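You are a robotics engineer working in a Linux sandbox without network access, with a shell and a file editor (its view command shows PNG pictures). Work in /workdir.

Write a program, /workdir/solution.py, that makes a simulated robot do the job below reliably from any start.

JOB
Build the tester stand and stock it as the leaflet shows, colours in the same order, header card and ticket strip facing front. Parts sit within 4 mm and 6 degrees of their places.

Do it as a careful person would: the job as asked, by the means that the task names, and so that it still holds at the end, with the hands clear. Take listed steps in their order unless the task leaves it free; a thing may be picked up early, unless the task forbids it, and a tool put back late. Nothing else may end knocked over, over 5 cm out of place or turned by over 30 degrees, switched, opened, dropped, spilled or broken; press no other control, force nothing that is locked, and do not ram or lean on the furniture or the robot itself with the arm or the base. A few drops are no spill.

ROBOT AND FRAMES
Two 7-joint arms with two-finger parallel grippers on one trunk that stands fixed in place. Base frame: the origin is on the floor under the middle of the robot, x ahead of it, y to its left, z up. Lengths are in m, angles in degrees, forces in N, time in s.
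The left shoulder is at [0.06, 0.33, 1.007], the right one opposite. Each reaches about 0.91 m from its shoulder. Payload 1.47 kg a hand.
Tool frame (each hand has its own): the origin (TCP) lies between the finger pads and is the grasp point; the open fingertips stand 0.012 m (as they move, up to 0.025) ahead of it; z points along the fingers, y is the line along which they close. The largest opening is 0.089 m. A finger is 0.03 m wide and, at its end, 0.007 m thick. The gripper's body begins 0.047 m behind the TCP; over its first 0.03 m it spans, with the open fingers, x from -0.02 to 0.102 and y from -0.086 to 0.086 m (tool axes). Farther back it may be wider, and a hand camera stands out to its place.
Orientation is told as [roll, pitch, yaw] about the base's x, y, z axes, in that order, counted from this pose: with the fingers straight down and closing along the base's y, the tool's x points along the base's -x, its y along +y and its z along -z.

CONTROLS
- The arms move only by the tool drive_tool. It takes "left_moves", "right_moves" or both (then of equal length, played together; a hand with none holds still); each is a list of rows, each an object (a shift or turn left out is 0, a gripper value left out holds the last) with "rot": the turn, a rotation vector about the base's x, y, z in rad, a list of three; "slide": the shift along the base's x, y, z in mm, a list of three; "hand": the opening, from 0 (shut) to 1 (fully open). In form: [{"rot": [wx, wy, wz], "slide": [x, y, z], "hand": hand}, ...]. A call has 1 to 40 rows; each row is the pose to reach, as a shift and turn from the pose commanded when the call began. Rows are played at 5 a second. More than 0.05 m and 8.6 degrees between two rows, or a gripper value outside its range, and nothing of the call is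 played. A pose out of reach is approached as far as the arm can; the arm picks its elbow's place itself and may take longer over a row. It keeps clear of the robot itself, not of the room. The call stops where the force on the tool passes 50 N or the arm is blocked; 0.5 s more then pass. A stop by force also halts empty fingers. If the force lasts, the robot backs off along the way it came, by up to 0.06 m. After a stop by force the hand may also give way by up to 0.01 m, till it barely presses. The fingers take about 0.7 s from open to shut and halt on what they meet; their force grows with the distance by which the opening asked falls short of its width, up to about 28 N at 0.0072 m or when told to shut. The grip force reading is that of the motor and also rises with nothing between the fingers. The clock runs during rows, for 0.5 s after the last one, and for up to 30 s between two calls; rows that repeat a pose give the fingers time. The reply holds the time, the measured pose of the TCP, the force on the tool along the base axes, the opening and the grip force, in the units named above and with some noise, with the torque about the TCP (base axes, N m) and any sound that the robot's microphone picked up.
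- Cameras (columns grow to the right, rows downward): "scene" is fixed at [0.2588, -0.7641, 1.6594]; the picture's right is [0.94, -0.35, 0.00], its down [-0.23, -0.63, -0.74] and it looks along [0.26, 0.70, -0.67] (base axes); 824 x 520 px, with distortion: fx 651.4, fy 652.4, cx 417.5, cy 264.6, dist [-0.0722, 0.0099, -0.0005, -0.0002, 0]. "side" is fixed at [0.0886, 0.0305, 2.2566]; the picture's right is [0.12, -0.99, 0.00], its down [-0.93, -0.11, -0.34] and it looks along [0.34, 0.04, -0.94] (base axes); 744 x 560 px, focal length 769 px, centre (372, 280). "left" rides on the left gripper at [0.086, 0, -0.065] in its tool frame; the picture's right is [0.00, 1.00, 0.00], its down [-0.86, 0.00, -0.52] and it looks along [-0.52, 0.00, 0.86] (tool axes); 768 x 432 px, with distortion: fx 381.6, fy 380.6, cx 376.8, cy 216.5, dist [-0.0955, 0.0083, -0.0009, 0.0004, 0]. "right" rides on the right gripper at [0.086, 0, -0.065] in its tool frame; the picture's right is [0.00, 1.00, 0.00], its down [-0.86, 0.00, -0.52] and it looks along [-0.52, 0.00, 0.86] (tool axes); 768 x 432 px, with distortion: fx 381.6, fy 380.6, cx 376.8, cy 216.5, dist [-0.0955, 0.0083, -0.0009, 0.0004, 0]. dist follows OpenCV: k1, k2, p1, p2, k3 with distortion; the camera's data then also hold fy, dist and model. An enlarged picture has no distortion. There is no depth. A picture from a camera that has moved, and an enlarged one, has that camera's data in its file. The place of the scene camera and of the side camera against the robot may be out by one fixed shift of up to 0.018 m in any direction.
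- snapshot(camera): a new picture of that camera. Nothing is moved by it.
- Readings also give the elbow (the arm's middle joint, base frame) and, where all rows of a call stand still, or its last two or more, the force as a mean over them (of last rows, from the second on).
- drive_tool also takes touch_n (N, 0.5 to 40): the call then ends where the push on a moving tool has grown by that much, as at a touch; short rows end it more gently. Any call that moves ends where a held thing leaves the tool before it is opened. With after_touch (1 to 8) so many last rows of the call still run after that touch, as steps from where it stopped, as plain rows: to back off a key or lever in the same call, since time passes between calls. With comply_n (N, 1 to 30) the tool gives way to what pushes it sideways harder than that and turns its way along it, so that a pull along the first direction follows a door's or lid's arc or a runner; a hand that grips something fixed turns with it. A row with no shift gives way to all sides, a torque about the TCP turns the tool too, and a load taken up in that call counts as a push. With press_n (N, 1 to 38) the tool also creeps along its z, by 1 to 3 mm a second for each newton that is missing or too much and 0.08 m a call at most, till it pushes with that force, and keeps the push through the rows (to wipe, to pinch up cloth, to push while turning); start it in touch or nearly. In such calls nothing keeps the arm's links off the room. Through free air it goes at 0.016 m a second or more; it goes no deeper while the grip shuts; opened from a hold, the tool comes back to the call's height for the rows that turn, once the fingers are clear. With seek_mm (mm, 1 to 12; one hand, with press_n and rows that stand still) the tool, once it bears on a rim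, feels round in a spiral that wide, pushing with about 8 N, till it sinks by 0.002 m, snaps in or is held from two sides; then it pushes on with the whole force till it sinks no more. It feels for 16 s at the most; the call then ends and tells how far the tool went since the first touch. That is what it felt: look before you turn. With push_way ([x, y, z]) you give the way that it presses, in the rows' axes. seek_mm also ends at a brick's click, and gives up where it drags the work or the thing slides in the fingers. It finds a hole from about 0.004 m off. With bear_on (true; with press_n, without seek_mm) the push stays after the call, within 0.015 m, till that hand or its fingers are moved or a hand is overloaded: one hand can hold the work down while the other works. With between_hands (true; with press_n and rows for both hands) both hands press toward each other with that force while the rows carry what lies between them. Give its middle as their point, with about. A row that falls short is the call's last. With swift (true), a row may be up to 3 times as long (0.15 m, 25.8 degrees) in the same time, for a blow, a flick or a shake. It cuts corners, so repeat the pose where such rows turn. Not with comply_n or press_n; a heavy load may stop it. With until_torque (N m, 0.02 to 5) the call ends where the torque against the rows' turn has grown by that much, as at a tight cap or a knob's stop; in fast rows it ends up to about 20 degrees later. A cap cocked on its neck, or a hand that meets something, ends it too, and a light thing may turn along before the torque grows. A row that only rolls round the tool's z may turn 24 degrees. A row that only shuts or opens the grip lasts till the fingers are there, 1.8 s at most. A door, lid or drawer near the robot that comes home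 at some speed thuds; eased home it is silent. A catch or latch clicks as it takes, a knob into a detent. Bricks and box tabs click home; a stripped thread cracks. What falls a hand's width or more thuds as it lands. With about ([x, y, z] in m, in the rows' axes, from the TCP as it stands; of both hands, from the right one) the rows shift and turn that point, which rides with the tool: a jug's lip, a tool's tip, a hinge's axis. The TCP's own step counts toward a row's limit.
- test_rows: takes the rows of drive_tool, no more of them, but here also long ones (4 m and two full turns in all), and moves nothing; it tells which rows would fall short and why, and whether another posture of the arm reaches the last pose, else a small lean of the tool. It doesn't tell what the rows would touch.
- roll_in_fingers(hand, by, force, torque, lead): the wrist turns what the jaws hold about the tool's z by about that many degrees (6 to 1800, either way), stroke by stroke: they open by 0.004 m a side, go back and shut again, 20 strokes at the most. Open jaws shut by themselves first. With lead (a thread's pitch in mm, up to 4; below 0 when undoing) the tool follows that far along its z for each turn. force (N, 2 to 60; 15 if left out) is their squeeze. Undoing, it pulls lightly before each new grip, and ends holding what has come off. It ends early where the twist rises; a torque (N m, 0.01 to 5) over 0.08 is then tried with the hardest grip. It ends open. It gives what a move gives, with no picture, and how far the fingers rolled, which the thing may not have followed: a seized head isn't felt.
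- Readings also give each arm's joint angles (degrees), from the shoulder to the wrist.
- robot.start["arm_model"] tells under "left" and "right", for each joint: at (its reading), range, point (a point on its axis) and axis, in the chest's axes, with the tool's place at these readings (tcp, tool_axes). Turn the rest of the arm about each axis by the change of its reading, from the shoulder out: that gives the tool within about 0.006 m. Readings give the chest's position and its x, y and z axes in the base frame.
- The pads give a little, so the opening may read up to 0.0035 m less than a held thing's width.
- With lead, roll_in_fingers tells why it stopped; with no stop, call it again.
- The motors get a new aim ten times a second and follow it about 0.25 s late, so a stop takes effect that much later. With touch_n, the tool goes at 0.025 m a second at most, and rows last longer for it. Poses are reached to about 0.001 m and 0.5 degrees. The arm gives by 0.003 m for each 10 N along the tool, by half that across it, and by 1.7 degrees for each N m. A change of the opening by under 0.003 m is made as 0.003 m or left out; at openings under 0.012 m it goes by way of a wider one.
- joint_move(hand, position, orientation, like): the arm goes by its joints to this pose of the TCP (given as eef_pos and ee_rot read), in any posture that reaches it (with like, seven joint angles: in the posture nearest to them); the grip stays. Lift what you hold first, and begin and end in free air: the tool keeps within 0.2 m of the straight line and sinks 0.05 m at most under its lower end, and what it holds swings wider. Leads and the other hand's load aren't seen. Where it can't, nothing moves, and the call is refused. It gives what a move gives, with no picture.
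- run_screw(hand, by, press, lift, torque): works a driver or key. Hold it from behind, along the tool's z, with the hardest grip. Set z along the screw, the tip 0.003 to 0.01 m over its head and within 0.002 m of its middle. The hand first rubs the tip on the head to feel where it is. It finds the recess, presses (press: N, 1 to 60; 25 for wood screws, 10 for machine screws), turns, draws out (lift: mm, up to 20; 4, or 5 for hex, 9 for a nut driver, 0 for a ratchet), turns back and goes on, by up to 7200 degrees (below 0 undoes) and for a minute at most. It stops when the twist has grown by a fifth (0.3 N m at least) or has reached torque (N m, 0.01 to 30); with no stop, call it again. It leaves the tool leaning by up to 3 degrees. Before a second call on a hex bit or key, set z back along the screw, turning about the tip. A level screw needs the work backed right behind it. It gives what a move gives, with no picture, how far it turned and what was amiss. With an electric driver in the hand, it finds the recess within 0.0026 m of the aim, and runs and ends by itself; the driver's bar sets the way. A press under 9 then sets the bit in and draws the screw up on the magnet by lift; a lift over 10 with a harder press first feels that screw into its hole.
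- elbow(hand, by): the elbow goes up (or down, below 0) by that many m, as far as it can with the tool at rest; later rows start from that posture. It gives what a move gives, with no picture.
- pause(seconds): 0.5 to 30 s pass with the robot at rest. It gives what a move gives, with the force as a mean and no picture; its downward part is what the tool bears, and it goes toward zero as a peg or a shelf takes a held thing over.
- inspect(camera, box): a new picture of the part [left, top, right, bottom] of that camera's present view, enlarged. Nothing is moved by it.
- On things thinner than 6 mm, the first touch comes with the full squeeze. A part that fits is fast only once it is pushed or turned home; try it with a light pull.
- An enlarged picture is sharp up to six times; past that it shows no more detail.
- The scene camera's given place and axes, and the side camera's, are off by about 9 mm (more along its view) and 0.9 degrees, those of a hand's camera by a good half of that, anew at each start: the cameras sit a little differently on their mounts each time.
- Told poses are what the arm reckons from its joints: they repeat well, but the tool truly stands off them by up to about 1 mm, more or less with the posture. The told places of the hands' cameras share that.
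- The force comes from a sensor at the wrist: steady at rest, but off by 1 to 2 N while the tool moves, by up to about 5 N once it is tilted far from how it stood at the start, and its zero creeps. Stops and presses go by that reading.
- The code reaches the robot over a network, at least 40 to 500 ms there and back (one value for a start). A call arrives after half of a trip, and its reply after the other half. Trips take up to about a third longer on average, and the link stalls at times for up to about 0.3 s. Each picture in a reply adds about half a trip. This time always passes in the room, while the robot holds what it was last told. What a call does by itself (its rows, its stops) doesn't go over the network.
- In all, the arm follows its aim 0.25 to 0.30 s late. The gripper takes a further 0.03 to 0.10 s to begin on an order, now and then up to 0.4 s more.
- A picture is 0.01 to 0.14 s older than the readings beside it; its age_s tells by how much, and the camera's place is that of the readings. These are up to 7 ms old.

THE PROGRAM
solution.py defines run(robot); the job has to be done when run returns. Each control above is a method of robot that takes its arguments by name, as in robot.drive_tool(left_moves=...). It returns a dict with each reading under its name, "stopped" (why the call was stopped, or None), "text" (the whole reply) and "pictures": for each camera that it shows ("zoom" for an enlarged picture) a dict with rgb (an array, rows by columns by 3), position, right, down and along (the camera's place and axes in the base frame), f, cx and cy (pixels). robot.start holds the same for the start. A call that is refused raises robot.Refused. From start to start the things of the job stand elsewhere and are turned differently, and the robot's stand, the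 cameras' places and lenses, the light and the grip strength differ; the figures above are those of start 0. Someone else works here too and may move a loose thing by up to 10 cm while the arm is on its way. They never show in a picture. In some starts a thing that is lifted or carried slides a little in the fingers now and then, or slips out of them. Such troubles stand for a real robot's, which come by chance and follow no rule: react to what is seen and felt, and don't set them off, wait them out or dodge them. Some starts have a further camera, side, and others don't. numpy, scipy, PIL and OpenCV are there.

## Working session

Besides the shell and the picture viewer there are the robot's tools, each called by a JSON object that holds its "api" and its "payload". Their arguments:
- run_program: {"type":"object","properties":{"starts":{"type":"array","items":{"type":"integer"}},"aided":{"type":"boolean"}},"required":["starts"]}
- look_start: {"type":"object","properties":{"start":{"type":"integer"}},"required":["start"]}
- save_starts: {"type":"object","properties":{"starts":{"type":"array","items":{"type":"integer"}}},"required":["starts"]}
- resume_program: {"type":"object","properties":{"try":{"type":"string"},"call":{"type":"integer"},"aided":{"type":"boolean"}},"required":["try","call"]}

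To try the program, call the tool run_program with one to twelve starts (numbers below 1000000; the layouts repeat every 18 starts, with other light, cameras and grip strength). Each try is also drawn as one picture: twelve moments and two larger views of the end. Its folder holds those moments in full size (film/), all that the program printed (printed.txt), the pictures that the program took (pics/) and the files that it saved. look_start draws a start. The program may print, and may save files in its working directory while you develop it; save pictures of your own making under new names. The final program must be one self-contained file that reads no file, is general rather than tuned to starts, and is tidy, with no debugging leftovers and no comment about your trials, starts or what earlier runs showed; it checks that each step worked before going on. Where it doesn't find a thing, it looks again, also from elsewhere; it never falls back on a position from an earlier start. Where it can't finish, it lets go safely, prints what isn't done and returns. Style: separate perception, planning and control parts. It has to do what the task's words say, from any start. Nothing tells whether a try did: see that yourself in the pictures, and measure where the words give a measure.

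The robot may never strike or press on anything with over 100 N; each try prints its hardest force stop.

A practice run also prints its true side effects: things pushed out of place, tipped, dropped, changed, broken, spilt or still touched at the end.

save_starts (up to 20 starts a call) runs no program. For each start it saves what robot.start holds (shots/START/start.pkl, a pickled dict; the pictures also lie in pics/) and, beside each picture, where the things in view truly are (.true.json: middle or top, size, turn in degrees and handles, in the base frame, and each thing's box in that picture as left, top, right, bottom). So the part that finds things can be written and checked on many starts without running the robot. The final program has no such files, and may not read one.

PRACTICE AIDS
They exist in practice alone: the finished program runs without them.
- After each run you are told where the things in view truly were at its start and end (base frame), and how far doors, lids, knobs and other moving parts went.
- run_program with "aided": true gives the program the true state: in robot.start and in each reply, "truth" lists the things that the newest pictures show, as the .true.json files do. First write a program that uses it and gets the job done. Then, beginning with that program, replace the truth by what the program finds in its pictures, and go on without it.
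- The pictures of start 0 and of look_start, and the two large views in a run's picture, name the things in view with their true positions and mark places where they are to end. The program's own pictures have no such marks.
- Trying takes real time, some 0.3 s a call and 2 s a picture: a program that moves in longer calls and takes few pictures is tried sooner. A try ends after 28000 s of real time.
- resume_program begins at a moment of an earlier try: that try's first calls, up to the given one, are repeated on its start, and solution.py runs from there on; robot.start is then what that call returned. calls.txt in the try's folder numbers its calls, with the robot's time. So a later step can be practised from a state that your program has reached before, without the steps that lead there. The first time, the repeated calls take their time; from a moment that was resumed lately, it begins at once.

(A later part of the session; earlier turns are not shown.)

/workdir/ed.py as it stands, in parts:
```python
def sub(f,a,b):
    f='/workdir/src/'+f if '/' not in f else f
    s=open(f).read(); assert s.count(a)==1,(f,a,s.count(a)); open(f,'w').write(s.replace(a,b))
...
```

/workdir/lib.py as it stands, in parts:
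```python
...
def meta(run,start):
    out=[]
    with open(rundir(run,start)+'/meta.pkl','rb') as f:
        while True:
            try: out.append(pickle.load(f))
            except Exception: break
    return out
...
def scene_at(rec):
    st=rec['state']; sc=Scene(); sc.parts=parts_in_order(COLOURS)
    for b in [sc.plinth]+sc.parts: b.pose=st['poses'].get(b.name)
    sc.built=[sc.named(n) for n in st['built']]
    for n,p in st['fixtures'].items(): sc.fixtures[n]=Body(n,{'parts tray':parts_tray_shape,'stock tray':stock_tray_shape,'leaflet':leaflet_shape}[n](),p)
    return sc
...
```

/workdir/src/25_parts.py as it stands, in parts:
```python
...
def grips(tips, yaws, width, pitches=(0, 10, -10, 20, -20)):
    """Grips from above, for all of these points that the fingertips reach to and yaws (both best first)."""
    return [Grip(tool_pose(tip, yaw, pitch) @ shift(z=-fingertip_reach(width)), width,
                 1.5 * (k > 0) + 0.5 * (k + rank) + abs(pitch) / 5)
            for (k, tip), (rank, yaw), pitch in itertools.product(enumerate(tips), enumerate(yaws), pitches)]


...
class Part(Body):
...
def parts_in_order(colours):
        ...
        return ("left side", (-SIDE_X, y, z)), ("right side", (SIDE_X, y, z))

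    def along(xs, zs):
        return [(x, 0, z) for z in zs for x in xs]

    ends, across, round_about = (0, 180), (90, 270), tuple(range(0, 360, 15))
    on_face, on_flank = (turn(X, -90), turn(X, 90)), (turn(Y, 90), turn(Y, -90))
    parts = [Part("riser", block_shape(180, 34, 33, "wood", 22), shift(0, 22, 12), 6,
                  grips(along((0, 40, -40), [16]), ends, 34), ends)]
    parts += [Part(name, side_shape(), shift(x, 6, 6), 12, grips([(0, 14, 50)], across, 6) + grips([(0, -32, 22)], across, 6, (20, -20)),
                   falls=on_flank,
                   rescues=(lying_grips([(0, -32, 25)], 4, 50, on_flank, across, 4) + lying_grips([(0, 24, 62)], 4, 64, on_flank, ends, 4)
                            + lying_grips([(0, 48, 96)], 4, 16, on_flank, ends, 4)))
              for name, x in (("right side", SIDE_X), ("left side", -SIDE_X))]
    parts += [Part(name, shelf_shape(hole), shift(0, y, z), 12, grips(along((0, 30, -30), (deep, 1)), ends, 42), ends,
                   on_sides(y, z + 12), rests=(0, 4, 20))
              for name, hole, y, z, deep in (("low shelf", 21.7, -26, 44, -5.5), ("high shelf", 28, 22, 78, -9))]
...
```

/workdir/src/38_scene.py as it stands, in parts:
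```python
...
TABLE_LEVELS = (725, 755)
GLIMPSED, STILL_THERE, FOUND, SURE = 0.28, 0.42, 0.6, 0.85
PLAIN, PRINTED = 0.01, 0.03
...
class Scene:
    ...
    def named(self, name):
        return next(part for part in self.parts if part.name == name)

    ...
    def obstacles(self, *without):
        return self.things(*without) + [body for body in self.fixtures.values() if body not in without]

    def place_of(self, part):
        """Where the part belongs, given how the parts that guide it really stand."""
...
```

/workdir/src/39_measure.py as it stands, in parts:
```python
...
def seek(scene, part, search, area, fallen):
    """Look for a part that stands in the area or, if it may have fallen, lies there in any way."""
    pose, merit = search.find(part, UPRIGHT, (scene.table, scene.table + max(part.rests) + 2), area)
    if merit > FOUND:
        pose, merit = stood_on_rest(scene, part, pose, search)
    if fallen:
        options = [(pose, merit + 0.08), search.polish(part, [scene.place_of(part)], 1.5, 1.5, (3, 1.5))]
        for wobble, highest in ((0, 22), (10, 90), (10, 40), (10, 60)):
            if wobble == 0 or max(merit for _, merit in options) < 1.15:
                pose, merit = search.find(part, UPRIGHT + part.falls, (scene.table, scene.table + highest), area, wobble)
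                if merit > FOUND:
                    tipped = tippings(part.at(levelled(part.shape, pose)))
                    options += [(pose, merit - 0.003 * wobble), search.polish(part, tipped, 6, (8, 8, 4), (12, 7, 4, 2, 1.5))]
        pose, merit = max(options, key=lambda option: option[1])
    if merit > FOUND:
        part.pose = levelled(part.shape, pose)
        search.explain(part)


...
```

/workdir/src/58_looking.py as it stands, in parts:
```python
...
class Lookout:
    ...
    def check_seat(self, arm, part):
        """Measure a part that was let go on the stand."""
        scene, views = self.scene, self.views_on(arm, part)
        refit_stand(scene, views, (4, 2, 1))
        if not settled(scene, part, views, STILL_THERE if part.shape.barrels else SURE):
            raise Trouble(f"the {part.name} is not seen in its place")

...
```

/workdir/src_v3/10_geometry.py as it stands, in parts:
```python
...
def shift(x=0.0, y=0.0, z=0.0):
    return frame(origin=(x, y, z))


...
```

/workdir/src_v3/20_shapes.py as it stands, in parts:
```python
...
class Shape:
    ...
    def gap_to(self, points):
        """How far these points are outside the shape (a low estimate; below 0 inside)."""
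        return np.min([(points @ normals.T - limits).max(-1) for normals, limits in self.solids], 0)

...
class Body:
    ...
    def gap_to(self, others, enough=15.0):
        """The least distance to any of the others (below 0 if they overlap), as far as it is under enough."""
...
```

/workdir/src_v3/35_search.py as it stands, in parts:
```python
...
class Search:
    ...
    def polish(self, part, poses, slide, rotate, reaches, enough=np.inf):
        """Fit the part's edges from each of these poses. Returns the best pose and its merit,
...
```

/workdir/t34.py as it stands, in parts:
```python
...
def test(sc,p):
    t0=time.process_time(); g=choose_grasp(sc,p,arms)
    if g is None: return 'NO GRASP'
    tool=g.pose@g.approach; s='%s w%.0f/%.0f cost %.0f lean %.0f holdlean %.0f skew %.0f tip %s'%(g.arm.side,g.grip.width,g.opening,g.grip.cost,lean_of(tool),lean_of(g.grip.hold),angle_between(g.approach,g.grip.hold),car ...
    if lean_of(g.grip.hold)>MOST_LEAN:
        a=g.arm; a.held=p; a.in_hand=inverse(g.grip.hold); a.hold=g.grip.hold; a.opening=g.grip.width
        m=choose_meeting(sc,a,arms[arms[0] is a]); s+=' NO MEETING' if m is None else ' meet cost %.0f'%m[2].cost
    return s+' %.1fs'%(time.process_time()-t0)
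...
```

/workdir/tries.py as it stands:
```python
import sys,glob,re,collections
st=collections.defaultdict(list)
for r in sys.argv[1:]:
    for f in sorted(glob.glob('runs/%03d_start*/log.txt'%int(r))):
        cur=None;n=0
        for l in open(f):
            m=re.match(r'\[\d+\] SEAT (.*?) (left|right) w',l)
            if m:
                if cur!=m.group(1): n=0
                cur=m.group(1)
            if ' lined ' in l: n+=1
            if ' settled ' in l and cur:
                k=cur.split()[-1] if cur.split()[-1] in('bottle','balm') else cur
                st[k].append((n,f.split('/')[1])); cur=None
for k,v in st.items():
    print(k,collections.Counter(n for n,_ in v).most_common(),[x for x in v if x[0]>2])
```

{"api": "run_program", "payload": {"starts": [54,59,65,74,77,80,83,86], "aided": true}}

```text
start 54: the program ran to its end; ended at 894 s after 505 calls; force stops 0; side effects: none; picture: runs/027_start54/film.png
truly, at the start (base frame, m): stand plinth middle [0.645, 0.16, 0.749], turned 31.0 degrees; stand side middle [0.744, 0.507, 0.8], turned -91.0 degrees; stand side middle [0.742, 0.375, 0.8], turned -91.0 degrees; riser block middle [0.551, 0.443, 0.76], turned -91.0 degrees; small-hole shelf middle [0.617, 0.442, 0.763], turned -91.0 degrees; large-hole shelf middle [0.689, 0.442, 0.763], turned -91.0 degrees; header card middle [0.781, 0.441, 0.784], turned -91.0 degrees; ticket strip middle [0.576, -0.125, 0.76], turned -90.0 degrees; red tester bottle middle [0.579, -0.289, 0.783], turned -32.0 degrees; red lip balm middle [0.634, -0.077, 0.78], turned -90.0 degrees; yellow tester bottle middle [0.696, -0.029, 0.789], turned -90.0 degrees; yellow lip balm middle [0.604, -0.242, 0.778], turned 13.0 degrees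; green tester bottle middle [0.696, -0.221, 0.789], turned -90.0 degrees; green lip balm middle [0.634, -0.029, 0.78], turned -90.0 degrees; blue tester bottle middle [0.696, -0.077, 0.789], turned -90.0 degrees; blue lip balm middle [0.682, -0.283, 0.774], turned 51.0 degrees
truly, at the end (base frame, m): stand plinth middle [0.4, 0.09, 0.749], turned -89.0 degrees; stand side middle [0.405, 0.192, 0.802], turned 1.0 degrees; stand side middle [0.408, -0.012, 0.802], turned 1.0 degrees; riser block middle [0.423, 0.09, 0.768], turned -89.0 degrees; small-hole shelf middle [0.375, 0.09, 0.787], turned -89.0 degrees; large-hole shelf middle [0.423, 0.091, 0.821], turned -89.0 degrees; header card middle [0.456, 0.091, 0.866], turned -89.0 degrees; ticket strip middle [0.341, 0.089, 0.764], turned -89.0 degrees; red tester bottle middle [0.421, 0.162, 0.828], turned 11.0 degrees; red lip balm middle [0.374, 0.162, 0.792], turned -55.0 degrees; yellow tester bottle middle [0.422, 0.127, 0.828], turned -57.0 degrees; yellow lip balm middle [0.374, 0.125, 0.792], turned 57.0 degrees; green tester bottle middle [0.422, 0.091, 0.828], turned -45.0 degrees; green lip balm middle [0.375, 0.09, 0.792], turned -42.0 degrees; blue tester bottle middle [0.423, 0.055, 0.828], turned -72.0 degrees; blue lip balm middle [0.375, 0.054, 0.792], turned 101.0 degrees
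The stand is built and stocked.

start 59: the program ran to its end; ended at 870 s after 502 calls; force stops 0; side effects: none; picture: runs/027_start59/film.png
truly, at the start (base frame, m): stand plinth middle [0.692, 0.007, 0.749], turned -165.0 degrees; stand side middle [0.784, 0.36, 0.8], turned -87.0 degrees; stand side middle [0.792, 0.229, 0.8], turned -87.0 degrees; riser block middle [0.596, 0.283, 0.76], turned -87.0 degrees; small-hole shelf middle [0.662, 0.287, 0.763], turned -87.0 degrees; large-hole shelf middle [0.734, 0.291, 0.763], turned -87.0 degrees; header card middle [0.825, 0.297, 0.784], turned -87.0 degrees; ticket strip middle [0.626, -0.275, 0.76], turned -90.0 degrees; red tester bottle middle [0.746, -0.323, 0.789], turned -90.0 degrees; red lip balm middle [0.655, -0.19, 0.778], turned -70.0 degrees; yellow tester bottle middle [0.746, -0.179, 0.789], turned -90.0 degrees; yellow lip balm middle [0.621, -0.373, 0.778], turned 114.0 degrees; green tester bottle middle [0.655, -0.436, 0.783], turned 83.0 degrees; green lip balm middle [0.606, -0.164, 0.778], turned -21.0 degrees; blue tester bottle middle [0.746, -0.227, 0.789], turned -90.0 degrees; blue lip balm middle [0.708, -0.433, 0.774], turned -97.0 degrees
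truly, at the end (base frame, m): stand plinth middle [0.431, 0.011, 0.749], turned -91.0 degrees; stand side middle [0.437, -0.091, 0.802], turned -1.0 degrees; stand side middle [0.438, 0.113, 0.802], turned 0.0 degrees; riser block middle [0.453, 0.01, 0.768], turned -91.0 degrees; small-hole shelf middle [0.406, 0.011, 0.787], turned -90.0 degrees; large-hole shelf middle [0.454, 0.011, 0.821], turned -90.0 degrees; header card middle [0.487, 0.011, 0.866], turned -91.0 degrees; ticket strip middle [0.372, 0.011, 0.764], turned -91.0 degrees; red tester bottle middle [0.453, 0.083, 0.828], turned -41.0 degrees; red lip balm middle [0.406, 0.083, 0.792], turned -33.0 degrees; yellow tester bottle middle [0.453, 0.047, 0.828], turned -54.0 degrees; yellow lip balm middle [0.406, 0.047, 0.792], turned 168.0 degrees; green tester bottle middle [0.453, 0.011, 0.828], turned 126.0 degrees; green lip balm middle [0.406, 0.011, 0.792], turned 5.0 degrees; blue tester bottle middle [0.453, -0.025, 0.828], turned -59.0 degrees; blue lip balm middle [0.405, -0.025, 0.792], turned -57.0 degrees
Trouble: the riser is not where it was.
Trouble: no hand can get at the riser.
The stand is built and stocked.

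start 65: the program ran to its end; ended at 820 s after 502 calls; force stops 0; side effects: none; picture: runs/027_start65/film.png
truly, at the start (base frame, m): stand plinth middle [0.605, 0.059, 0.749], turned -29.0 degrees; stand side middle [0.732, 0.418, 0.8], turned -90.0 degrees; stand side middle [0.732, 0.286, 0.8], turned -90.0 degrees; riser block middle [0.54, 0.352, 0.76], turned -90.0 degrees; small-hole shelf middle [0.606, 0.352, 0.763], turned -90.0 degrees; large-hole shelf middle [0.678, 0.352, 0.763], turned -90.0 degrees; header card middle [0.769, 0.352, 0.784], turned -90.0 degrees; ticket strip middle [0.576, -0.225, 0.76], turned -90.0 degrees; red tester bottle middle [0.696, -0.273, 0.789], turned -90.0 degrees; red lip balm middle [0.601, -0.365, 0.774], turned 48.0 degrees; yellow tester bottle middle [0.696, -0.129, 0.789], turned -90.0 degrees; yellow lip balm middle [0.606, -0.195, 0.778], turned 168.0 degrees; green tester bottle middle [0.696, -0.321, 0.789], turned -90.0 degrees; green lip balm middle [0.634, -0.129, 0.78], turned -90.0 degrees; blue tester bottle middle [0.565, -0.321, 0.787], turned -22.0 degrees; blue lip balm middle [0.646, -0.391, 0.774], turned 94.0 degrees
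truly, at the end (base frame, m): stand plinth middle [0.4, 0.048, 0.749], turned -89.0 degrees; stand side middle [0.408, -0.054, 0.802], turned 0.0 degrees; stand side middle [0.406, 0.15, 0.802], turned 0.0 degrees; riser block middle [0.423, 0.048, 0.768], turned -89.0 degrees; small-hole shelf middle [0.376, 0.048, 0.787], turned -89.0 degrees; large-hole shelf middle [0.424, 0.049, 0.821], turned -89.0 degrees; header card middle [0.456, 0.048, 0.866], turned -89.0 degrees; ticket strip middle [0.341, 0.048, 0.764], turned -89.0 degrees; red tester bottle middle [0.423, 0.121, 0.828], turned -47.0 degrees; red lip balm middle [0.376, 0.12, 0.792], turned 101.0 degrees; yellow tester bottle middle [0.424, 0.085, 0.828], turned -52.0 degrees; yellow lip balm middle [0.375, 0.084, 0.792], turned -148.0 degrees; green tester bottle middle [0.424, 0.049, 0.828], turned -49.0 degrees; green lip balm middle [0.375, 0.048, 0.792], turned -62.0 degrees; blue tester bottle middle [0.424, 0.013, 0.828], turned 26.0 degrees; blue lip balm middle [0.375, 0.012, 0.792], turned 147.0 degrees
Trouble: the plinth is not where it was.
The stand is built and stocked.

start 74: the program ran to its end; ended at 962 s after 493 calls; force stops 0; side effects: none; picture: runs/027_start74/film.png
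truly, at the start (base frame, m): stand plinth middle [0.623, -0.019, 0.749], turned 9.0 degrees; stand side middle [0.773, 0.312, 0.8], turned -89.0 degrees; stand side middle [0.775, 0.18, 0.8], turned -89.0 degrees; riser block middle [0.582, 0.242, 0.76], turned -89.0 degrees; small-hole shelf middle [0.648, 0.244, 0.763], turned -89.0 degrees; large-hole shelf middle [0.72, 0.245, 0.763], turned -89.0 degrees; header card middle [0.811, 0.247, 0.784], turned -89.0 degrees; ticket strip middle [0.626, -0.325, 0.76], turned -90.0 degrees; red tester bottle middle [0.746, -0.373, 0.789], turned -90.0 degrees; red lip balm middle [0.684, -0.277, 0.78], turned -90.0 degrees; yellow tester bottle middle [0.746, -0.229, 0.789], turned -90.0 degrees; yellow lip balm middle [0.65, -0.484, 0.774], turned -78.0 degrees; green tester bottle middle [0.703, -0.477, 0.783], turned -111.0 degrees; green lip balm middle [0.609, -0.424, 0.778], turned -3.0 degrees; blue tester bottle middle [0.746, -0.277, 0.789], turned -90.0 degrees; blue lip balm middle [0.651, -0.392, 0.778], turned -5.0 degrees
truly, at the end (base frame, m): stand plinth middle [0.431, -0.042, 0.749], turned -89.0 degrees; stand side middle [0.436, 0.061, 0.802], turned 1.0 degrees; stand side middle [0.439, -0.144, 0.802], turned 1.0 degrees; riser block middle [0.453, -0.041, 0.768], turned -89.0 degrees; small-hole shelf middle [0.406, -0.042, 0.787], turned -89.0 degrees; large-hole shelf middle [0.454, -0.041, 0.821], turned -89.0 degrees; header card middle [0.487, -0.04, 0.866], turned -89.0 degrees; ticket strip middle [0.371, -0.042, 0.764], turned -89.0 degrees; red tester bottle middle [0.452, 0.031, 0.828], turned -48.0 degrees; red lip balm middle [0.404, 0.03, 0.792], turned -55.0 degrees; yellow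 tester bottle middle [0.453, -0.005, 0.828], turned -66.0 degrees; yellow lip balm middle [0.405, -0.006, 0.792], turned -18.0 degrees; green tester bottle middle [0.454, -0.041, 0.828], turned -56.0 degrees; green lip balm middle [0.405, -0.042, 0.792], turned 44.0 degrees; blue tester bottle middle [0.454, -0.076, 0.828], turned -61.0 degrees; blue lip balm middle [0.406, -0.078, 0.792], turned 40.0 degrees
The stand is built and stocked.

start 77: the program ran to its end; ended at 813 s after 479 calls; force stops 0; side effects: none; picture: runs/027_start77/film.png
truly, at the start (base frame, m): stand plinth middle [0.692, 0.007, 0.749], turned -165.0 degrees; stand side middle [0.784, 0.36, 0.8], turned -87.0 degrees; stand side middle [0.792, 0.229, 0.8], turned -87.0 degrees; riser block middle [0.596, 0.283, 0.76], turned -87.0 degrees; small-hole shelf middle [0.662, 0.287, 0.763], turned -87.0 degrees; large-hole shelf middle [0.734, 0.291, 0.763], turned -87.0 degrees; header card middle [0.825, 0.297, 0.784], turned -87.0 degrees; ticket strip middle [0.626, -0.275, 0.76], turned -90.0 degrees; red tester bottle middle [0.746, -0.323, 0.789], turned -90.0 degrees; red lip balm middle [0.655, -0.19, 0.778], turned -70.0 degrees; yellow tester bottle middle [0.746, -0.179, 0.789], turned -90.0 degrees; yellow lip balm middle [0.621, -0.373, 0.778], turned 114.0 degrees; green tester bottle middle [0.655, -0.436, 0.783], turned 83.0 degrees; green lip balm middle [0.606, -0.164, 0.778], turned -21.0 degrees; blue tester bottle middle [0.746, -0.227, 0.789], turned -90.0 degrees; blue lip balm middle [0.708, -0.433, 0.774], turned -97.0 degrees
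truly, at the end (base frame, m): stand plinth middle [0.431, 0.01, 0.749], turned -91.0 degrees; stand side middle [0.436, -0.093, 0.802], turned -1.0 degrees; stand side middle [0.44, 0.111, 0.802], turned -1.0 degrees; riser block middle [0.454, 0.009, 0.768], turned -91.0 degrees; small-hole shelf middle [0.407, 0.01, 0.787], turned -91.0 degrees; large-hole shelf middle [0.454, 0.009, 0.821], turned -91.0 degrees; header card middle [0.487, 0.008, 0.866], turned -91.0 degrees; ticket strip middle [0.372, 0.011, 0.764], turned -91.0 degrees; red tester bottle middle [0.454, 0.082, 0.828], turned -40.0 degrees; red lip balm middle [0.407, 0.083, 0.792], turned -35.0 degrees; yellow tester bottle middle [0.454, 0.046, 0.828], turned -63.0 degrees; yellow lip balm middle [0.406, 0.046, 0.792], turned 167.0 degrees; green tester bottle middle [0.453, 0.01, 0.828], turned 133.0 degrees; green lip balm middle [0.406, 0.011, 0.792], turned 10.0 degrees; blue tester bottle middle [0.453, -0.026, 0.828], turned -62.0 degrees; blue lip balm middle [0.406, -0.025, 0.792], turned -41.0 degrees
The stand is built and stocked.

start 80: the program ran to its end; ended at 920 s after 492 calls; force stops 0; side effects: none; picture: runs/027_start80/film.png
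truly, at the start (base frame, m): stand plinth middle [0.557, 0.072, 0.749], turned 147.0 degrees; stand side middle [0.732, 0.418, 0.8], turned -90.0 degrees; stand side middle [0.732, 0.286, 0.8], turned -90.0 degrees; riser block middle [0.54, 0.352, 0.76], turned -90.0 degrees; small-hole shelf middle [0.606, 0.352, 0.763], turned -90.0 degrees; large-hole shelf middle [0.678, 0.352, 0.763], turned -90.0 degrees; header card middle [0.769, 0.352, 0.784], turned -90.0 degrees; ticket strip middle [0.575, -0.21, 0.76], turned -92.0 degrees; red tester bottle middle [0.692, -0.263, 0.789], turned -92.0 degrees; red lip balm middle [0.625, -0.383, 0.774], turned 52.0 degrees; yellow tester bottle middle [0.699, -0.119, 0.789], turned -92.0 degrees; yellow lip balm middle [0.563, -0.377, 0.774], turned -1.0 degrees; green tester bottle middle [0.69, -0.311, 0.789], turned -92.0 degrees; green lip balm middle [0.586, -0.125, 0.778], turned 157.0 degrees; blue tester bottle middle [0.697, -0.167, 0.789], turned -92.0 degrees; blue lip balm middle [0.63, -0.261, 0.78], turned -77.0 degrees
truly, at the end (base frame, m): stand plinth middle [0.4, 0.053, 0.749], turned -91.0 degrees; stand side middle [0.405, -0.049, 0.802], turned -1.0 degrees; stand side middle [0.409, 0.155, 0.802], turned -1.0 degrees; riser block middle [0.423, 0.052, 0.768], turned -91.0 degrees; small-hole shelf middle [0.375, 0.054, 0.787], turned -91.0 degrees; large-hole shelf middle [0.423, 0.053, 0.821], turned -91.0 degrees; header card middle [0.456, 0.052, 0.866], turned -91.0 degrees; ticket strip middle [0.341, 0.055, 0.764], turned -91.0 degrees; red tester bottle middle [0.425, 0.126, 0.828], turned -52.0 degrees; red lip balm middle [0.376, 0.127, 0.792], turned 113.0 degrees; yellow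 tester bottle middle [0.424, 0.088, 0.828], turned -67.0 degrees; yellow lip balm middle [0.375, 0.091, 0.792], turned 61.0 degrees; green tester bottle middle [0.423, 0.053, 0.828], turned -45.0 degrees; green lip balm middle [0.375, 0.055, 0.792], turned -172.0 degrees; blue tester bottle middle [0.423, 0.017, 0.828], turned -57.0 degrees; blue lip balm middle [0.374, 0.019, 0.792], turned -35.0 degrees
Trouble: the ticket strip is not seen in its place.
The stand is built and stocked.

start 83: the program ran to its end; ended at 780 s after 485 calls; force stops 0; side effects: none; picture: runs/027_start83/film.png
truly, at the start (base frame, m): stand plinth middle [0.605, 0.059, 0.749], turned -29.0 degrees; stand side middle [0.732, 0.418, 0.8], turned -90.0 degrees; stand side middle [0.732, 0.286, 0.8], turned -90.0 degrees; riser block middle [0.54, 0.352, 0.76], turned -90.0 degrees; small-hole shelf middle [0.606, 0.352, 0.763], turned -90.0 degrees; large-hole shelf middle [0.678, 0.352, 0.763], turned -90.0 degrees; header card middle [0.769, 0.352, 0.784], turned -90.0 degrees; ticket strip middle [0.576, -0.225, 0.76], turned -90.0 degrees; red tester bottle middle [0.696, -0.273, 0.789], turned -90.0 degrees; red lip balm middle [0.601, -0.365, 0.774], turned 48.0 degrees; yellow tester bottle middle [0.696, -0.129, 0.789], turned -90.0 degrees; yellow lip balm middle [0.606, -0.195, 0.778], turned 168.0 degrees; green tester bottle middle [0.696, -0.321, 0.789], turned -90.0 degrees; green lip balm middle [0.634, -0.129, 0.78], turned -90.0 degrees; blue tester bottle middle [0.565, -0.321, 0.787], turned -22.0 degrees; blue lip balm middle [0.646, -0.391, 0.774], turned 94.0 degrees
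truly, at the end (base frame, m): stand plinth middle [0.4, 0.048, 0.749], turned -89.0 degrees; stand side middle [0.407, -0.054, 0.802], turned 1.0 degrees; stand side middle [0.405, 0.15, 0.802], turned 1.0 degrees; riser block middle [0.422, 0.048, 0.768], turned -89.0 degrees; small-hole shelf middle [0.375, 0.047, 0.787], turned -89.0 degrees; large-hole shelf middle [0.422, 0.049, 0.821], turned -89.0 degrees; header card middle [0.455, 0.048, 0.866], turned -90.0 degrees; ticket strip middle [0.34, 0.048, 0.764], turned -89.0 degrees; red tester bottle middle [0.42, 0.121, 0.828], turned -36.0 degrees; red lip balm middle [0.374, 0.12, 0.792], turned 101.0 degrees; yellow tester bottle middle [0.421, 0.085, 0.828], turned -57.0 degrees; yellow lip balm middle [0.374, 0.084, 0.792], turned -146.0 degrees; green tester bottle middle [0.421, 0.049, 0.828], turned -48.0 degrees; green lip balm middle [0.374, 0.047, 0.792], turned -62.0 degrees; blue tester bottle middle [0.421, 0.013, 0.828], turned 22.0 degrees; blue lip balm middle [0.374, 0.011, 0.792], turned 149.0 degrees
The stand is built and stocked.

start 86: the program ran to its end; ended at 1143 s after 521 calls; force stops 0; side effects: none; picture: runs/027_start86/film.png
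truly, at the start (base frame, m): stand plinth middle [0.574, 0.066, 0.749], turned 165.0 degrees; stand side middle [0.732, 0.418, 0.8], turned -90.0 degrees; stand side middle [0.732, 0.286, 0.8], turned -90.0 degrees; riser block middle [0.54, 0.352, 0.76], turned -90.0 degrees; small-hole shelf middle [0.606, 0.352, 0.763], turned -90.0 degrees; large-hole shelf middle [0.678, 0.352, 0.763], turned -90.0 degrees; header card middle [0.769, 0.352, 0.784], turned -90.0 degrees; ticket strip middle [0.576, -0.225, 0.76], turned -90.0 degrees; red tester bottle middle [0.696, -0.273, 0.789], turned -90.0 degrees; red lip balm middle [0.634, -0.177, 0.78], turned -90.0 degrees; yellow tester bottle middle [0.696, -0.129, 0.789], turned -90.0 degrees; yellow lip balm middle [0.563, -0.389, 0.774], turned -43.0 degrees; green tester bottle middle [0.696, -0.321, 0.789], turned -90.0 degrees; green lip balm middle [0.59, -0.121, 0.778], turned -24.0 degrees; blue tester bottle middle [0.635, -0.392, 0.783], turned 52.0 degrees; blue lip balm middle [0.599, -0.31, 0.778], turned -83.0 degrees
truly, at the end (base frame, m): stand plinth middle [0.4, 0.052, 0.749], turned -90.0 degrees; stand side middle [0.407, 0.154, 0.802], turned 0.0 degrees; stand side middle [0.407, -0.05, 0.802], turned 0.0 degrees; riser block middle [0.423, 0.052, 0.768], turned -90.0 degrees; small-hole shelf middle [0.375, 0.052, 0.787], turned -90.0 degrees; large-hole shelf middle [0.423, 0.052, 0.821], turned -90.0 degrees; header card middle [0.456, 0.052, 0.866], turned -90.0 degrees; ticket strip middle [0.341, 0.052, 0.764], turned -90.0 degrees; red tester bottle middle [0.424, 0.123, 0.828], turned -39.0 degrees; red lip balm middle [0.375, 0.124, 0.792], turned -45.0 degrees; yellow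 tester bottle middle [0.424, 0.088, 0.828], turned -59.0 degrees; yellow lip balm middle [0.374, 0.088, 0.792], turned 11.0 degrees; green tester bottle middle [0.423, 0.052, 0.828], turned -60.0 degrees; green lip balm middle [0.375, 0.052, 0.792], turned 11.0 degrees; blue tester bottle middle [0.423, 0.016, 0.828], turned 107.0 degrees; blue lip balm middle [0.374, 0.016, 0.792], turned -37.0 degrees
Trouble: the high shelf is not seen in its place.
The stand is built and stocked.
```

```bash
cd /workdir; grep -h 'brought\|calibrated' runs/027*/log.txt | cut -c1-140 | awk 'NR%4==3||NR%4==0'; echo == 59; sed -n '/PICK riser/,/PICK right/p' runs/027_start59/log.txt | grep -v 'gauge\|lined' | cut -c1-170 | head -24; echo == 65; sed -n 1,12p runs/027_start65/log.txt | cut -c1-150; echo == 80; grep -B3 -A8 'TROUBLE' runs/027_start80/log.txt | cut -c1-170; echo == 86; grep -B1 -A6 'TROUBLE' runs/027_start86/log.txt | cut -c1-170;  python3 tries.py 27
```

```text
[35] calibrated ['[-1.5 0.9 5.7|-0.5 -0.5 -0.1]', '[0.9 4.6 6.6|0.2 0.4 -0.2]'] table 740.37
[46] brought {'plinth': np.float64(0.9017241379310345)} T[0.6 0.6 0.4] t0
[35] calibrated ['[-0.6 6.6 -4.5|1.1 -0.1 -0.2]', '[-3.4 3.1 2.7|0.2 -0.2 0.2]'] table 741.86
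[46] brought {'plinth': np.float64(0.937037037037037)} T[-1.3 -0.2 1.9] t0
[55] calibrated ['[1.5 0.7 1.2|-0.2 -0.4 -0.1]', '[5.7 -1.3 -8.5|-0.0 0.3 0.2]'] table 740.35
[65] brought {'plinth': np.float64(0.8665540540540541)} T[-0.4 0.8 0.4] t0
[35] calibrated ['[6.1 -0.1 -6.2|0.1 -0.1 -0.2]', '[4.3 -4.8 -2.7|0.5 0.7 -0.3]'] table 740.15
[46] brought {'plinth': np.float64(0.8876033057851239)} T[0.2 1.2 0.2] t0
[35] calibrated ['[5.2 1.3 4.2|0.1 -0.4 -0.2]', '[-0.9 1.3 -9.1|-0.2 0.2 -0.0]'] table 740.13
[46] brought {'plinth': np.float64(0.9410714285714286)} T[1.1 -0.5 0.1] t0
[35] calibrated ['[-3.5 5.6 7.5|0.5 -0.2 0.1]', '[-0.6 -2.2 6.5|-0.0 -0.6 0.2]'] table 740.29
[46] brought {'plinth': np.float64(0.9444444444444444)} T[0.0 0.3 0.3] t0
[35] calibrated ['[-0.1 0.4 -7.3|0.7 -0.5 -0.1]', '[-2.6 1.0 1.0|-0.1 0.0 -0.0]'] table 740.07
[45] brought {'plinth': np.float64(0.87248322147651)} T[-0.2 1.2 0.1] t0
[73] calibrated ['[-0.6 0.7 2.4|0.2 0.2 0.1]', '[0.7 0.7 -7.4|0.1 0.0 -0.4]'] table 740.26
[84] brought {'plinth': np.float64(0.9016949152542373)} T[0.3 0.2 0.3] t0
== 59
[46] PICK riser [595.5 283.2 745.8] t 130.3
[50]   confirm riser False m0.08 [0.0 -0.0 0.0|-0.0 -0.0 0.0] T[-19.9 24.5 2.3] t0
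[50] !! TROUBLE the riser is not where it was
[50] RECOVER riser 1
[53]   revise [595. 284. 772.]
[59]   seek riser ['1.20', '1.22'] [614. 259. 762.] tilt 0 yaw -87 T[-0.9 0.2 2.3] t0
[59] PICK riser [614.  259.2 745.8] t 165.4
[59] !! TROUBLE no hand can get at the riser
[59] RECOVER riser 2
[60]   revise [614. 259. 772.]
[66]   seek riser ['1.24', '1.24'] [614. 258. 762.] tilt 0 yaw -87 T[-1.0 -0.7 2.1] t0
[66] PICK riser [613.9 258.4 745.6] t 186.1
[69]   confirm riser True m1.03 [0.7 1.0 -0.1|-0.0 -0.0 0.1] T[0.0 -1.3 2.0] t0
[73]   confirm riser True m0.82 [0.0 0.5 -0.1|-0.0 -0.2 0.0] T[0.6 -1.2 1.9] t0
[75] SEAT riser left w34.0 hand [36.1 0.0 46.3|-0.0 169.9 0.0]
[91]   settled riser True m1.31 off [0.4 0.4 0.0|0.1 -0.1 -0.0] home True T[0.4 0.2 2.4] t0
[98] PICK right side [709.8 359.9 746.7] t 236.6
== 65
[26] calibrated ['[1.9 1.6 1.1|-0.0 -0.4 -0.1]', '[5.2 -1.3 -8.9|0.0 0.4 0.3]'] table 740.20
[29] survey []
[31]   confirm plinth True m0.98 [-1.2 -0.8 0.0|0.0 0.0 -0.3] T[-2.2 -0.3 0.2] t0
[33]   touch left short by [ 0.07 -0.3  23.95] [0.2, 0.3, 0.3]
[35]   confirm plinth False m0.13 [0.0 0.0 0.0|0.0 0.0 0.0] T[70.8 -9.3 0.2] t0
[35] !! TROUBLE the plinth is not where it was
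[35] RECOVER plinth 1
[36]   revise [603.  59. 770.]
[42]   stand True [-66.2 -26.5 0.0|0.0 0.0 1.3] T[0.2 0.1 0.2] t0
[42]   revise [532.  68. 749.]
[49]   stand True [-0.2 0.2 0.0|0.0 0.0 -0.0] T[0.1 0.4 0.2] t0
[51]   confirm plinth True m0.98 [-1.5 -0.9 0.0|0.0 0.0 -0.2] T[-1.6 0.2 0.2] t0
== 80
[432] RIGHT_UP
[436]   touch right short by [-0.1   0.19  6.04] [-0.5, -0.5, 1.1]
[440]   settled ticket strip False m0.84 off [0.0 0.0 0.0|0.0 0.0 0.0] home True T[0.0 -1.2 -1.7] t0
[440] !! TROUBLE the ticket strip is not seen in its place
[440] RECOVER ticket strip 1
[443]   revise [341.  54. 770.]
[449]   stand True [-0.7 -0.7 0.0|0.0 0.0 0.2] T[0.3 0.2 0.3] t0
[449]   seek ticket strip ['1.15', '1.15'] [340.  55. 760.] tilt 0 yaw -91 T[-1.0 -0.3 -3.6] t0
[449] PICK header card [748.8 352.6 744. ] t 820.2
[452]   confirm header card True m1.16 [0.1 0.6 -0.0|1.2 -0.0 -0.0] T[-0.4 0.6 -0.0] t0
[452]   ink header card (np.True_, np.float64(0.21229278794402584), np.float64(0.5827248757732482))
[456]   confirm header card True m1.15 [-0.0 0.3 -0.0|0.3 0.1 0.0] T[-0.3 0.5 -0.1] t0
== 86
[210]   settled high shelf False m0.81 off [0.3 0.6 0.0|0.0 0.0 -0.1] home True T[-0.8 -0.2 0.3] t0
[210] !! TROUBLE the high shelf is not seen in its place
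[210] RECOVER high shelf 1
[212]   revise [422.  52. 770.]
[218]   stand True [-0.4 0.1 0.0|0.0 0.0 -0.0] T[-0.4 0.6 0.3] t0
[218]   seek high shelf ['0.70', '0.73'] [422.  52. 822.] tilt 0 yaw -90 T[-1.0 -0.0 0.7] t0
[218] PICK purple bottle [ 695.3 -224.1  746.2] t 522.9
[221]   confirm purple bottle True m0.87 [0.1 0.9 0.0|0.2 0.2 -0.0] 
riser [(1, 6), (2, 2)] []
right side [(1, 8)] []
left side [(1, 8)] []
low shelf [(1, 8)] []
high shelf [(1, 8)] []
bottle [(1, 40)] []
balm [(1, 40)] []
ticket strip [(1, 7), (3, 1)] [(3, '027_start54')]
header card [(1, 8)] []
```

```bash
cd /workdir && python3 - <<'E'
from ed import *
sub('src/25_parts.py','grips(along((0, 40, -40), [16]), ends, 34), ends)]','grips(along((0, 40, -40), (16, 24)), ends, 34), ends)]')
sub('src/38_scene.py','GLIMPSED, STILL_THERE, FOUND, SURE = 0.28, 0.42, 0.6, 0.85','GLIMPSED, STILL_THERE, FOUND, SEATED, SURE = 0.28, 0.42, 0.6, 0.75, 0.85')
sub('src/58_looking.py','STILL_THERE if part.shape.barrels else SURE):','STILL_THERE if part.shape.barrels else SEATED):')
sub('src/39_measure.py','''        options = [(pose, merit + 0.08), search.polish(part, [scene.place_of(part)], 1.5, 1.5, (3, 1.5))]
''','''        options = [(pose, merit), search.polish(part, [scene.place_of(part)], 1.5, 1.5, (3, 1.5))]
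        options = [(pose, merit + 0.08) for pose, merit in options]
''')
E
./build.sh dev; cat > t39.py <<'E'
from t34 import *
M=meta(27,59); sc=scene_at([r for r in M if r['n']>59][0]); p=sc.named('riser'); p0=p.pose
for dx in (0,2,4,6,8,10):
    p.pose=shift(dx)@p0; print(dx,'gap %.1f'%p.gap_to(sc.obstacles(p),30),test(sc,p))
E
python3 t39.py; grep -l 'confirm riser False' runs/0[12]*/log.txt | tr '\n' ' '; grep -h 'confirm.* False' runs/02[1367]*/log.txt | cut -c1-140
```

```text
2476 solution.py
0 gap -0.3 left w34/48 cost 3 lean 0 holdlean 0 skew 0 tip [ 0.  0. 24.] 0.5s
2 gap -0.3 left w34/48 cost 3 lean 0 holdlean 0 skew 0 tip [ 0.  0. 24.] 0.5s
4 gap -1.8 left w34/48 cost 3 lean 0 holdlean 0 skew 0 tip [ 0.  0. 24.] 0.5s
6 gap -3.8 left w34/48 cost 3 lean 0 holdlean 0 skew 0 tip [ 0.  0. 24.] 0.5s
8 gap -5.8 left w34/48 cost 3 lean 0 holdlean 0 skew 0 tip [ 0.  0. 24.] 0.5s
10 gap -7.8 left w34/48 cost 3 lean 0 holdlean 0 skew 0 tip [ 0.  0. 24.] 0.5s
runs/021_start3/log.txt runs/022_start2/log.txt runs/027_start59/log.txt [35]   confirm plinth False m0.41 [0.0 0.0 0.0|0.0 0.0 0.0] T[-2.2 0.5 0.9] t0
[45]   confirm ticket strip False m0.85 [0.0 0.0 0.0|0.0 0.0 0.0] T[-0.6 0.8 0.8] t0
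[45]   confirm header card False m0.82 [0.0 0.0 0.0|0.0 0.0 0.0] T[-0.8 0.4 2.4] t2
[46]   confirm riser False m0.15 [0.0 0.0 0.0|0.0 0.0 0.0] T[-0.2 -77.3 1.0] t0
[200]   confirm ticket strip False m0.82 [0.0 -0.0 0.0|-0.0 -0.0 -0.0] T[-1.5 0.2 0.2] t0
[261]   confirm low shelf False m0.38 [0.0 -0.0 -0.0|0.0 -0.0 -0.0] T[-0.2 -0.0 10.1] t0
[35]   confirm plinth False m0.22 [0.0 -0.0 0.0|0.0 -0.0 -0.0] T[89.3 -22.5 8.5] t0
[90]   confirm plinth False m0.41 [0.0 0.0 0.0|-0.0 0.0 0.0] T[-1.7 -0.8 8.5] t0
[35]   confirm plinth False m0.40 [0.0 0.0 0.0|-0.0 0.0 0.0] T[-3.1 0.1 0.2] t0
[51]   confirm plinth False m0.42 [0.0 0.0 0.0|-0.0 0.0 -0.0] T[-2.8 0.1 0.2] t0
[67]   confirm plinth False m0.42 [-0.0 -0.0 0.0|0.0 -0.0 -0.0] T[-2.8 0.2 0.3] t0
[83]   confirm plinth False m0.40 [0.0 0.0 0.0|0.0 0.0 -0.0] T[-3.0 0.2 0.3] t0
[35]   confirm plinth False m0.19 [0.0 -0.0 0.0|-0.0 -0.0 -0.0] T[85.7 7.4 -0.5] t0
[50]   confirm riser False m0.08 [0.0 -0.0 0.0|-0.0 -0.0 0.0] T[-19.9 24.5 2.3] t0
[35]   confirm plinth False m0.13 [0.0 0.0 0.0|0.0 0.0 0.0] T[70.8 -9.3 0.2] t0
[59]   confirm blue bottle False m0.37 [0.0 0.0 -0.0|-0.0 0.0 -0.0] T[-11.5 3.0 11.9] t0
[59]   confirm yellow bottle False m0.60 [0.0 0.0 -0.0|0.0 -0.0 0.0] T[-4.1 -0.9 12.0] t0
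[59]   confirm purple balm False m0.70 [0.0 -0.0 -0.0|-0.0 0.0 0.0] 
[59]   confirm blue balm False m0.43 [0.0 0.0 0.0|0.0 0.0 -0.0] T[-10.7 -0.4 8.0] t0
[59]   confirm yellow balm False m0.38 [0.0 0.0 0.0|0.0 -0.0 0.0] T[-11.4 1.7 16.0] t0
[59]   confirm red balm False m0.52 [-0.0 -0.0 0.0|-0.0 0.0 -0.0] T[-4.5 0.1 11.9] t0
[59]   confirm ticket strip False m0.73 [0.0 0.0 0.0|-0.0 -0.0 0.0] T[-5.3 1.1 11.9] t0
[65]   confirm high shelf False m0.16 [0.0 0.0 0.0|0.0 -0.0 -0.0] T[5.1 0.7 12.3] t0
```

```bash
cd /workdir && sed -n 1,32p runs/027_start86/log.txt | cut -c1-150; python3 t36.py 27 86 | cut -c1-230
```

```text
[26] calibrated ['[-1.8 4.4 -8.1|-0.0 0.3 1.1]', '[0.1 6.0 -18.1|0.1 -0.0 0.6]'] table 751.95
[29]   seek header card ['0.53'] None 
[29]   seek blue balm ['0.62'] None 
[29]   search_table ['blue balm', 'header card']
[53]   seek header card ['0.76', '0.74', '0.78', '0.65', '0.63'] [764. 352. 796.] tilt 0 yaw -90 T[-5.0 -0.3 11.9] t2
[53]   seek blue balm ['0.79', '0.81', '0.77', '0.77', '0.77'] [ 588. -310.  786.] tilt 1 yaw -53 T[-10.7 -0.4 8.0] t0
[53]   revise [ 588. -310.  786.]
[59]   confirm blue bottle False m0.37 [0.0 0.0 -0.0|-0.0 0.0 -0.0] T[-11.5 3.0 11.9] t0
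[59]   confirm yellow bottle False m0.60 [0.0 0.0 -0.0|0.0 -0.0 0.0] T[-4.1 -0.9 12.0] t0
[59]   confirm purple balm False m0.70 [0.0 -0.0 -0.0|-0.0 0.0 0.0] 
[59]   confirm blue balm False m0.43 [0.0 0.0 0.0|0.0 0.0 -0.0] T[-10.7 -0.4 8.0] t0
[59]   confirm yellow balm False m0.38 [0.0 0.0 0.0|0.0 -0.0 0.0] T[-11.4 1.7 16.0] t0
[59]   confirm red balm False m0.52 [-0.0 -0.0 0.0|-0.0 0.0 -0.0] T[-4.5 0.1 11.9] t0
[59]   confirm ticket strip False m0.73 [0.0 0.0 0.0|-0.0 -0.0 0.0] T[-5.3 1.1 11.9] t0
[59]   seek ticket strip ['0.87', '0.87', '0.98', '0.97', '0.97'] [ 578. -224.  770.] tilt 4 yaw 89 T[2.1 1.0 9.7] t0
[59]   seek blue bottle ['1.07', '1.06', '1.06', '1.07', '1.06'] [ 634. -393.  795.] tilt 0 yaw -56 T[-0.9 -0.5 11.8] t0
[59]   seek yellow bottle ['0.96', '0.98', '1.02', '0.98', '1.03'] [ 699. -129.  801.] tilt 1 yaw -33 T[3.0 -0.0 11.8] t0
[59]   seek purple balm ['1.09', '1.09'] [ 696. -373.  786.] tilt 0 yaw 34 
[59]   seek blue balm ['1.01', '1.01', '1.01', '1.02', '1.02'] [ 599. -309.  790.] tilt 0 yaw 152 T[0.2 0.5 11.8] t0
[59]   seek yellow balm ['1.08', '1.09', '1.05', '1.08', '1.07'] [ 562. -389.  786.] tilt 0 yaw -158 T[-1.4 0.2 11.9] t0
[59]   seek red balm ['1.11', '1.12'] [ 636. -176.  792.] tilt 0 yaw -1 T[2.2 0.7 11.8] t0
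[59]   revise [764. 352. 796.]
[65]   confirm high shelf False m0.16 [0.0 0.0 0.0|0.0 -0.0 -0.0] T[5.1 0.7 12.3] t0
[65]   seek high shelf ['1.18', '1.18'] [675. 354. 775.] tilt 0 yaw -91 T[-2.7 1.6 11.8] t0
[65] survey []
[68]   confirm plinth True m1.02 [-2.0 0.4 0.0|0.0 0.0 0.1] T[1.5 -0.7 12.0] t0
[71]   touch left short by [ 0.06 -0.47  6.1 ] [0.3, 0.1, 0.9]
[73]   confirm plinth True m1.04 [0.5 -0.2 0.0|0.0 0.0 0.0] T[1.1 -0.4 12.0] t0
[73] calibrated ['[-0.3 1.1 2.4|0.3 0.2 0.1]', '[1.0 1.8 -7.5|0.2 -0.1 -0.3]'] table 740.26
[73] calibrated ['[-0.6 0.7 2.4|0.2 0.2 0.1]', '[0.7 0.7 -7.4|0.1 0.0 -0.4]'] table 740.26
[75]   confirm plinth True m0.93 [2.5 0.2 0.0|0.0 0.0 0.9] T[-1.4 0.1 0.3] t0
[78]   confirm plinth True m0.60 [0.7 0.0 0.0|0.0 0.0 -0.4] T[-2.1 0.3 0.3] t0
found [586.3 63.4 742.0|0.0 0.0 165.1] [[0.574, 0.066, 0.749]]
z0 742 known 0 share 0.78 [573.7 66.2 752.0|0.0 0.0 164.0] ['[-1.8 4.4 -8.1|-0.0 0.3 1.1]', '[0.1 6.0 -18.1|0.1 -0.0 0.6]'] [0.6  0.47 0.85 0.83 0.82 0.75 0.63 0.8  0.89 0.91]
z0 740 known 1 share 0.88 [573.7 66.1 740.0|0.0 0.0 165.0] ['[-0.3 0.7 2.6|0.2 0.2 0.1]', '[1.0 1.4 -7.3|0.2 -0.0 -0.3]'] [0.92 0.93 0.85 0.85 0.88 0.74 0.83 0.81 0.88 0.9 ]
z0 730 known 0 share 0.88 [573.7 66.1 739.5|0.0 0.0 165.0] ['[-0.2 -0.0 3.1|0.1 0.2 0.1]', '[0.9 0.8 -6.8|0.1 -0.0 -0.4]'] [0.92 0.92 0.86 0.84 0.88 0.75 0.84 0.81 0.88 0.9 ]
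z0 740 known 0 share 0.78 [573.7 66.2 751.9|0.0 0.0 164.0] ['[-1.8 4.4 -8.1|-0.0 0.3 1.1]', '[0.1 6.0 -18.0|0.1 -0.0 0.6]'] [0.6  0.47 0.85 0.83 0.82 0.75 0.63 0.8  0.89 0.91]
z0 750 known 0 share 0.78 [573.7 66.2 752.0|0.0 0.0 164.0] ['[-1.8 4.4 -8.1|-0.0 0.3 1.1]', '[0.1 6.0 -18.1|0.1 -0.0 0.6]'] [0.6  0.46 0.85 0.83 0.82 0.75 0.62 0.8  0.89 0.91]
z0 740 known 1 share 0.88 [573.7 66.1 740.0|0.0 0.0 165.0] ['[-0.3 0.7 2.6|0.2 0.2 0.1]', '[1.0 1.4 -7.3|0.2 -0.0 -0.3]'] [0.92 0.93 0.85 0.85 0.87 0.74 0.83 0.81 0.87 0.9 ]
```

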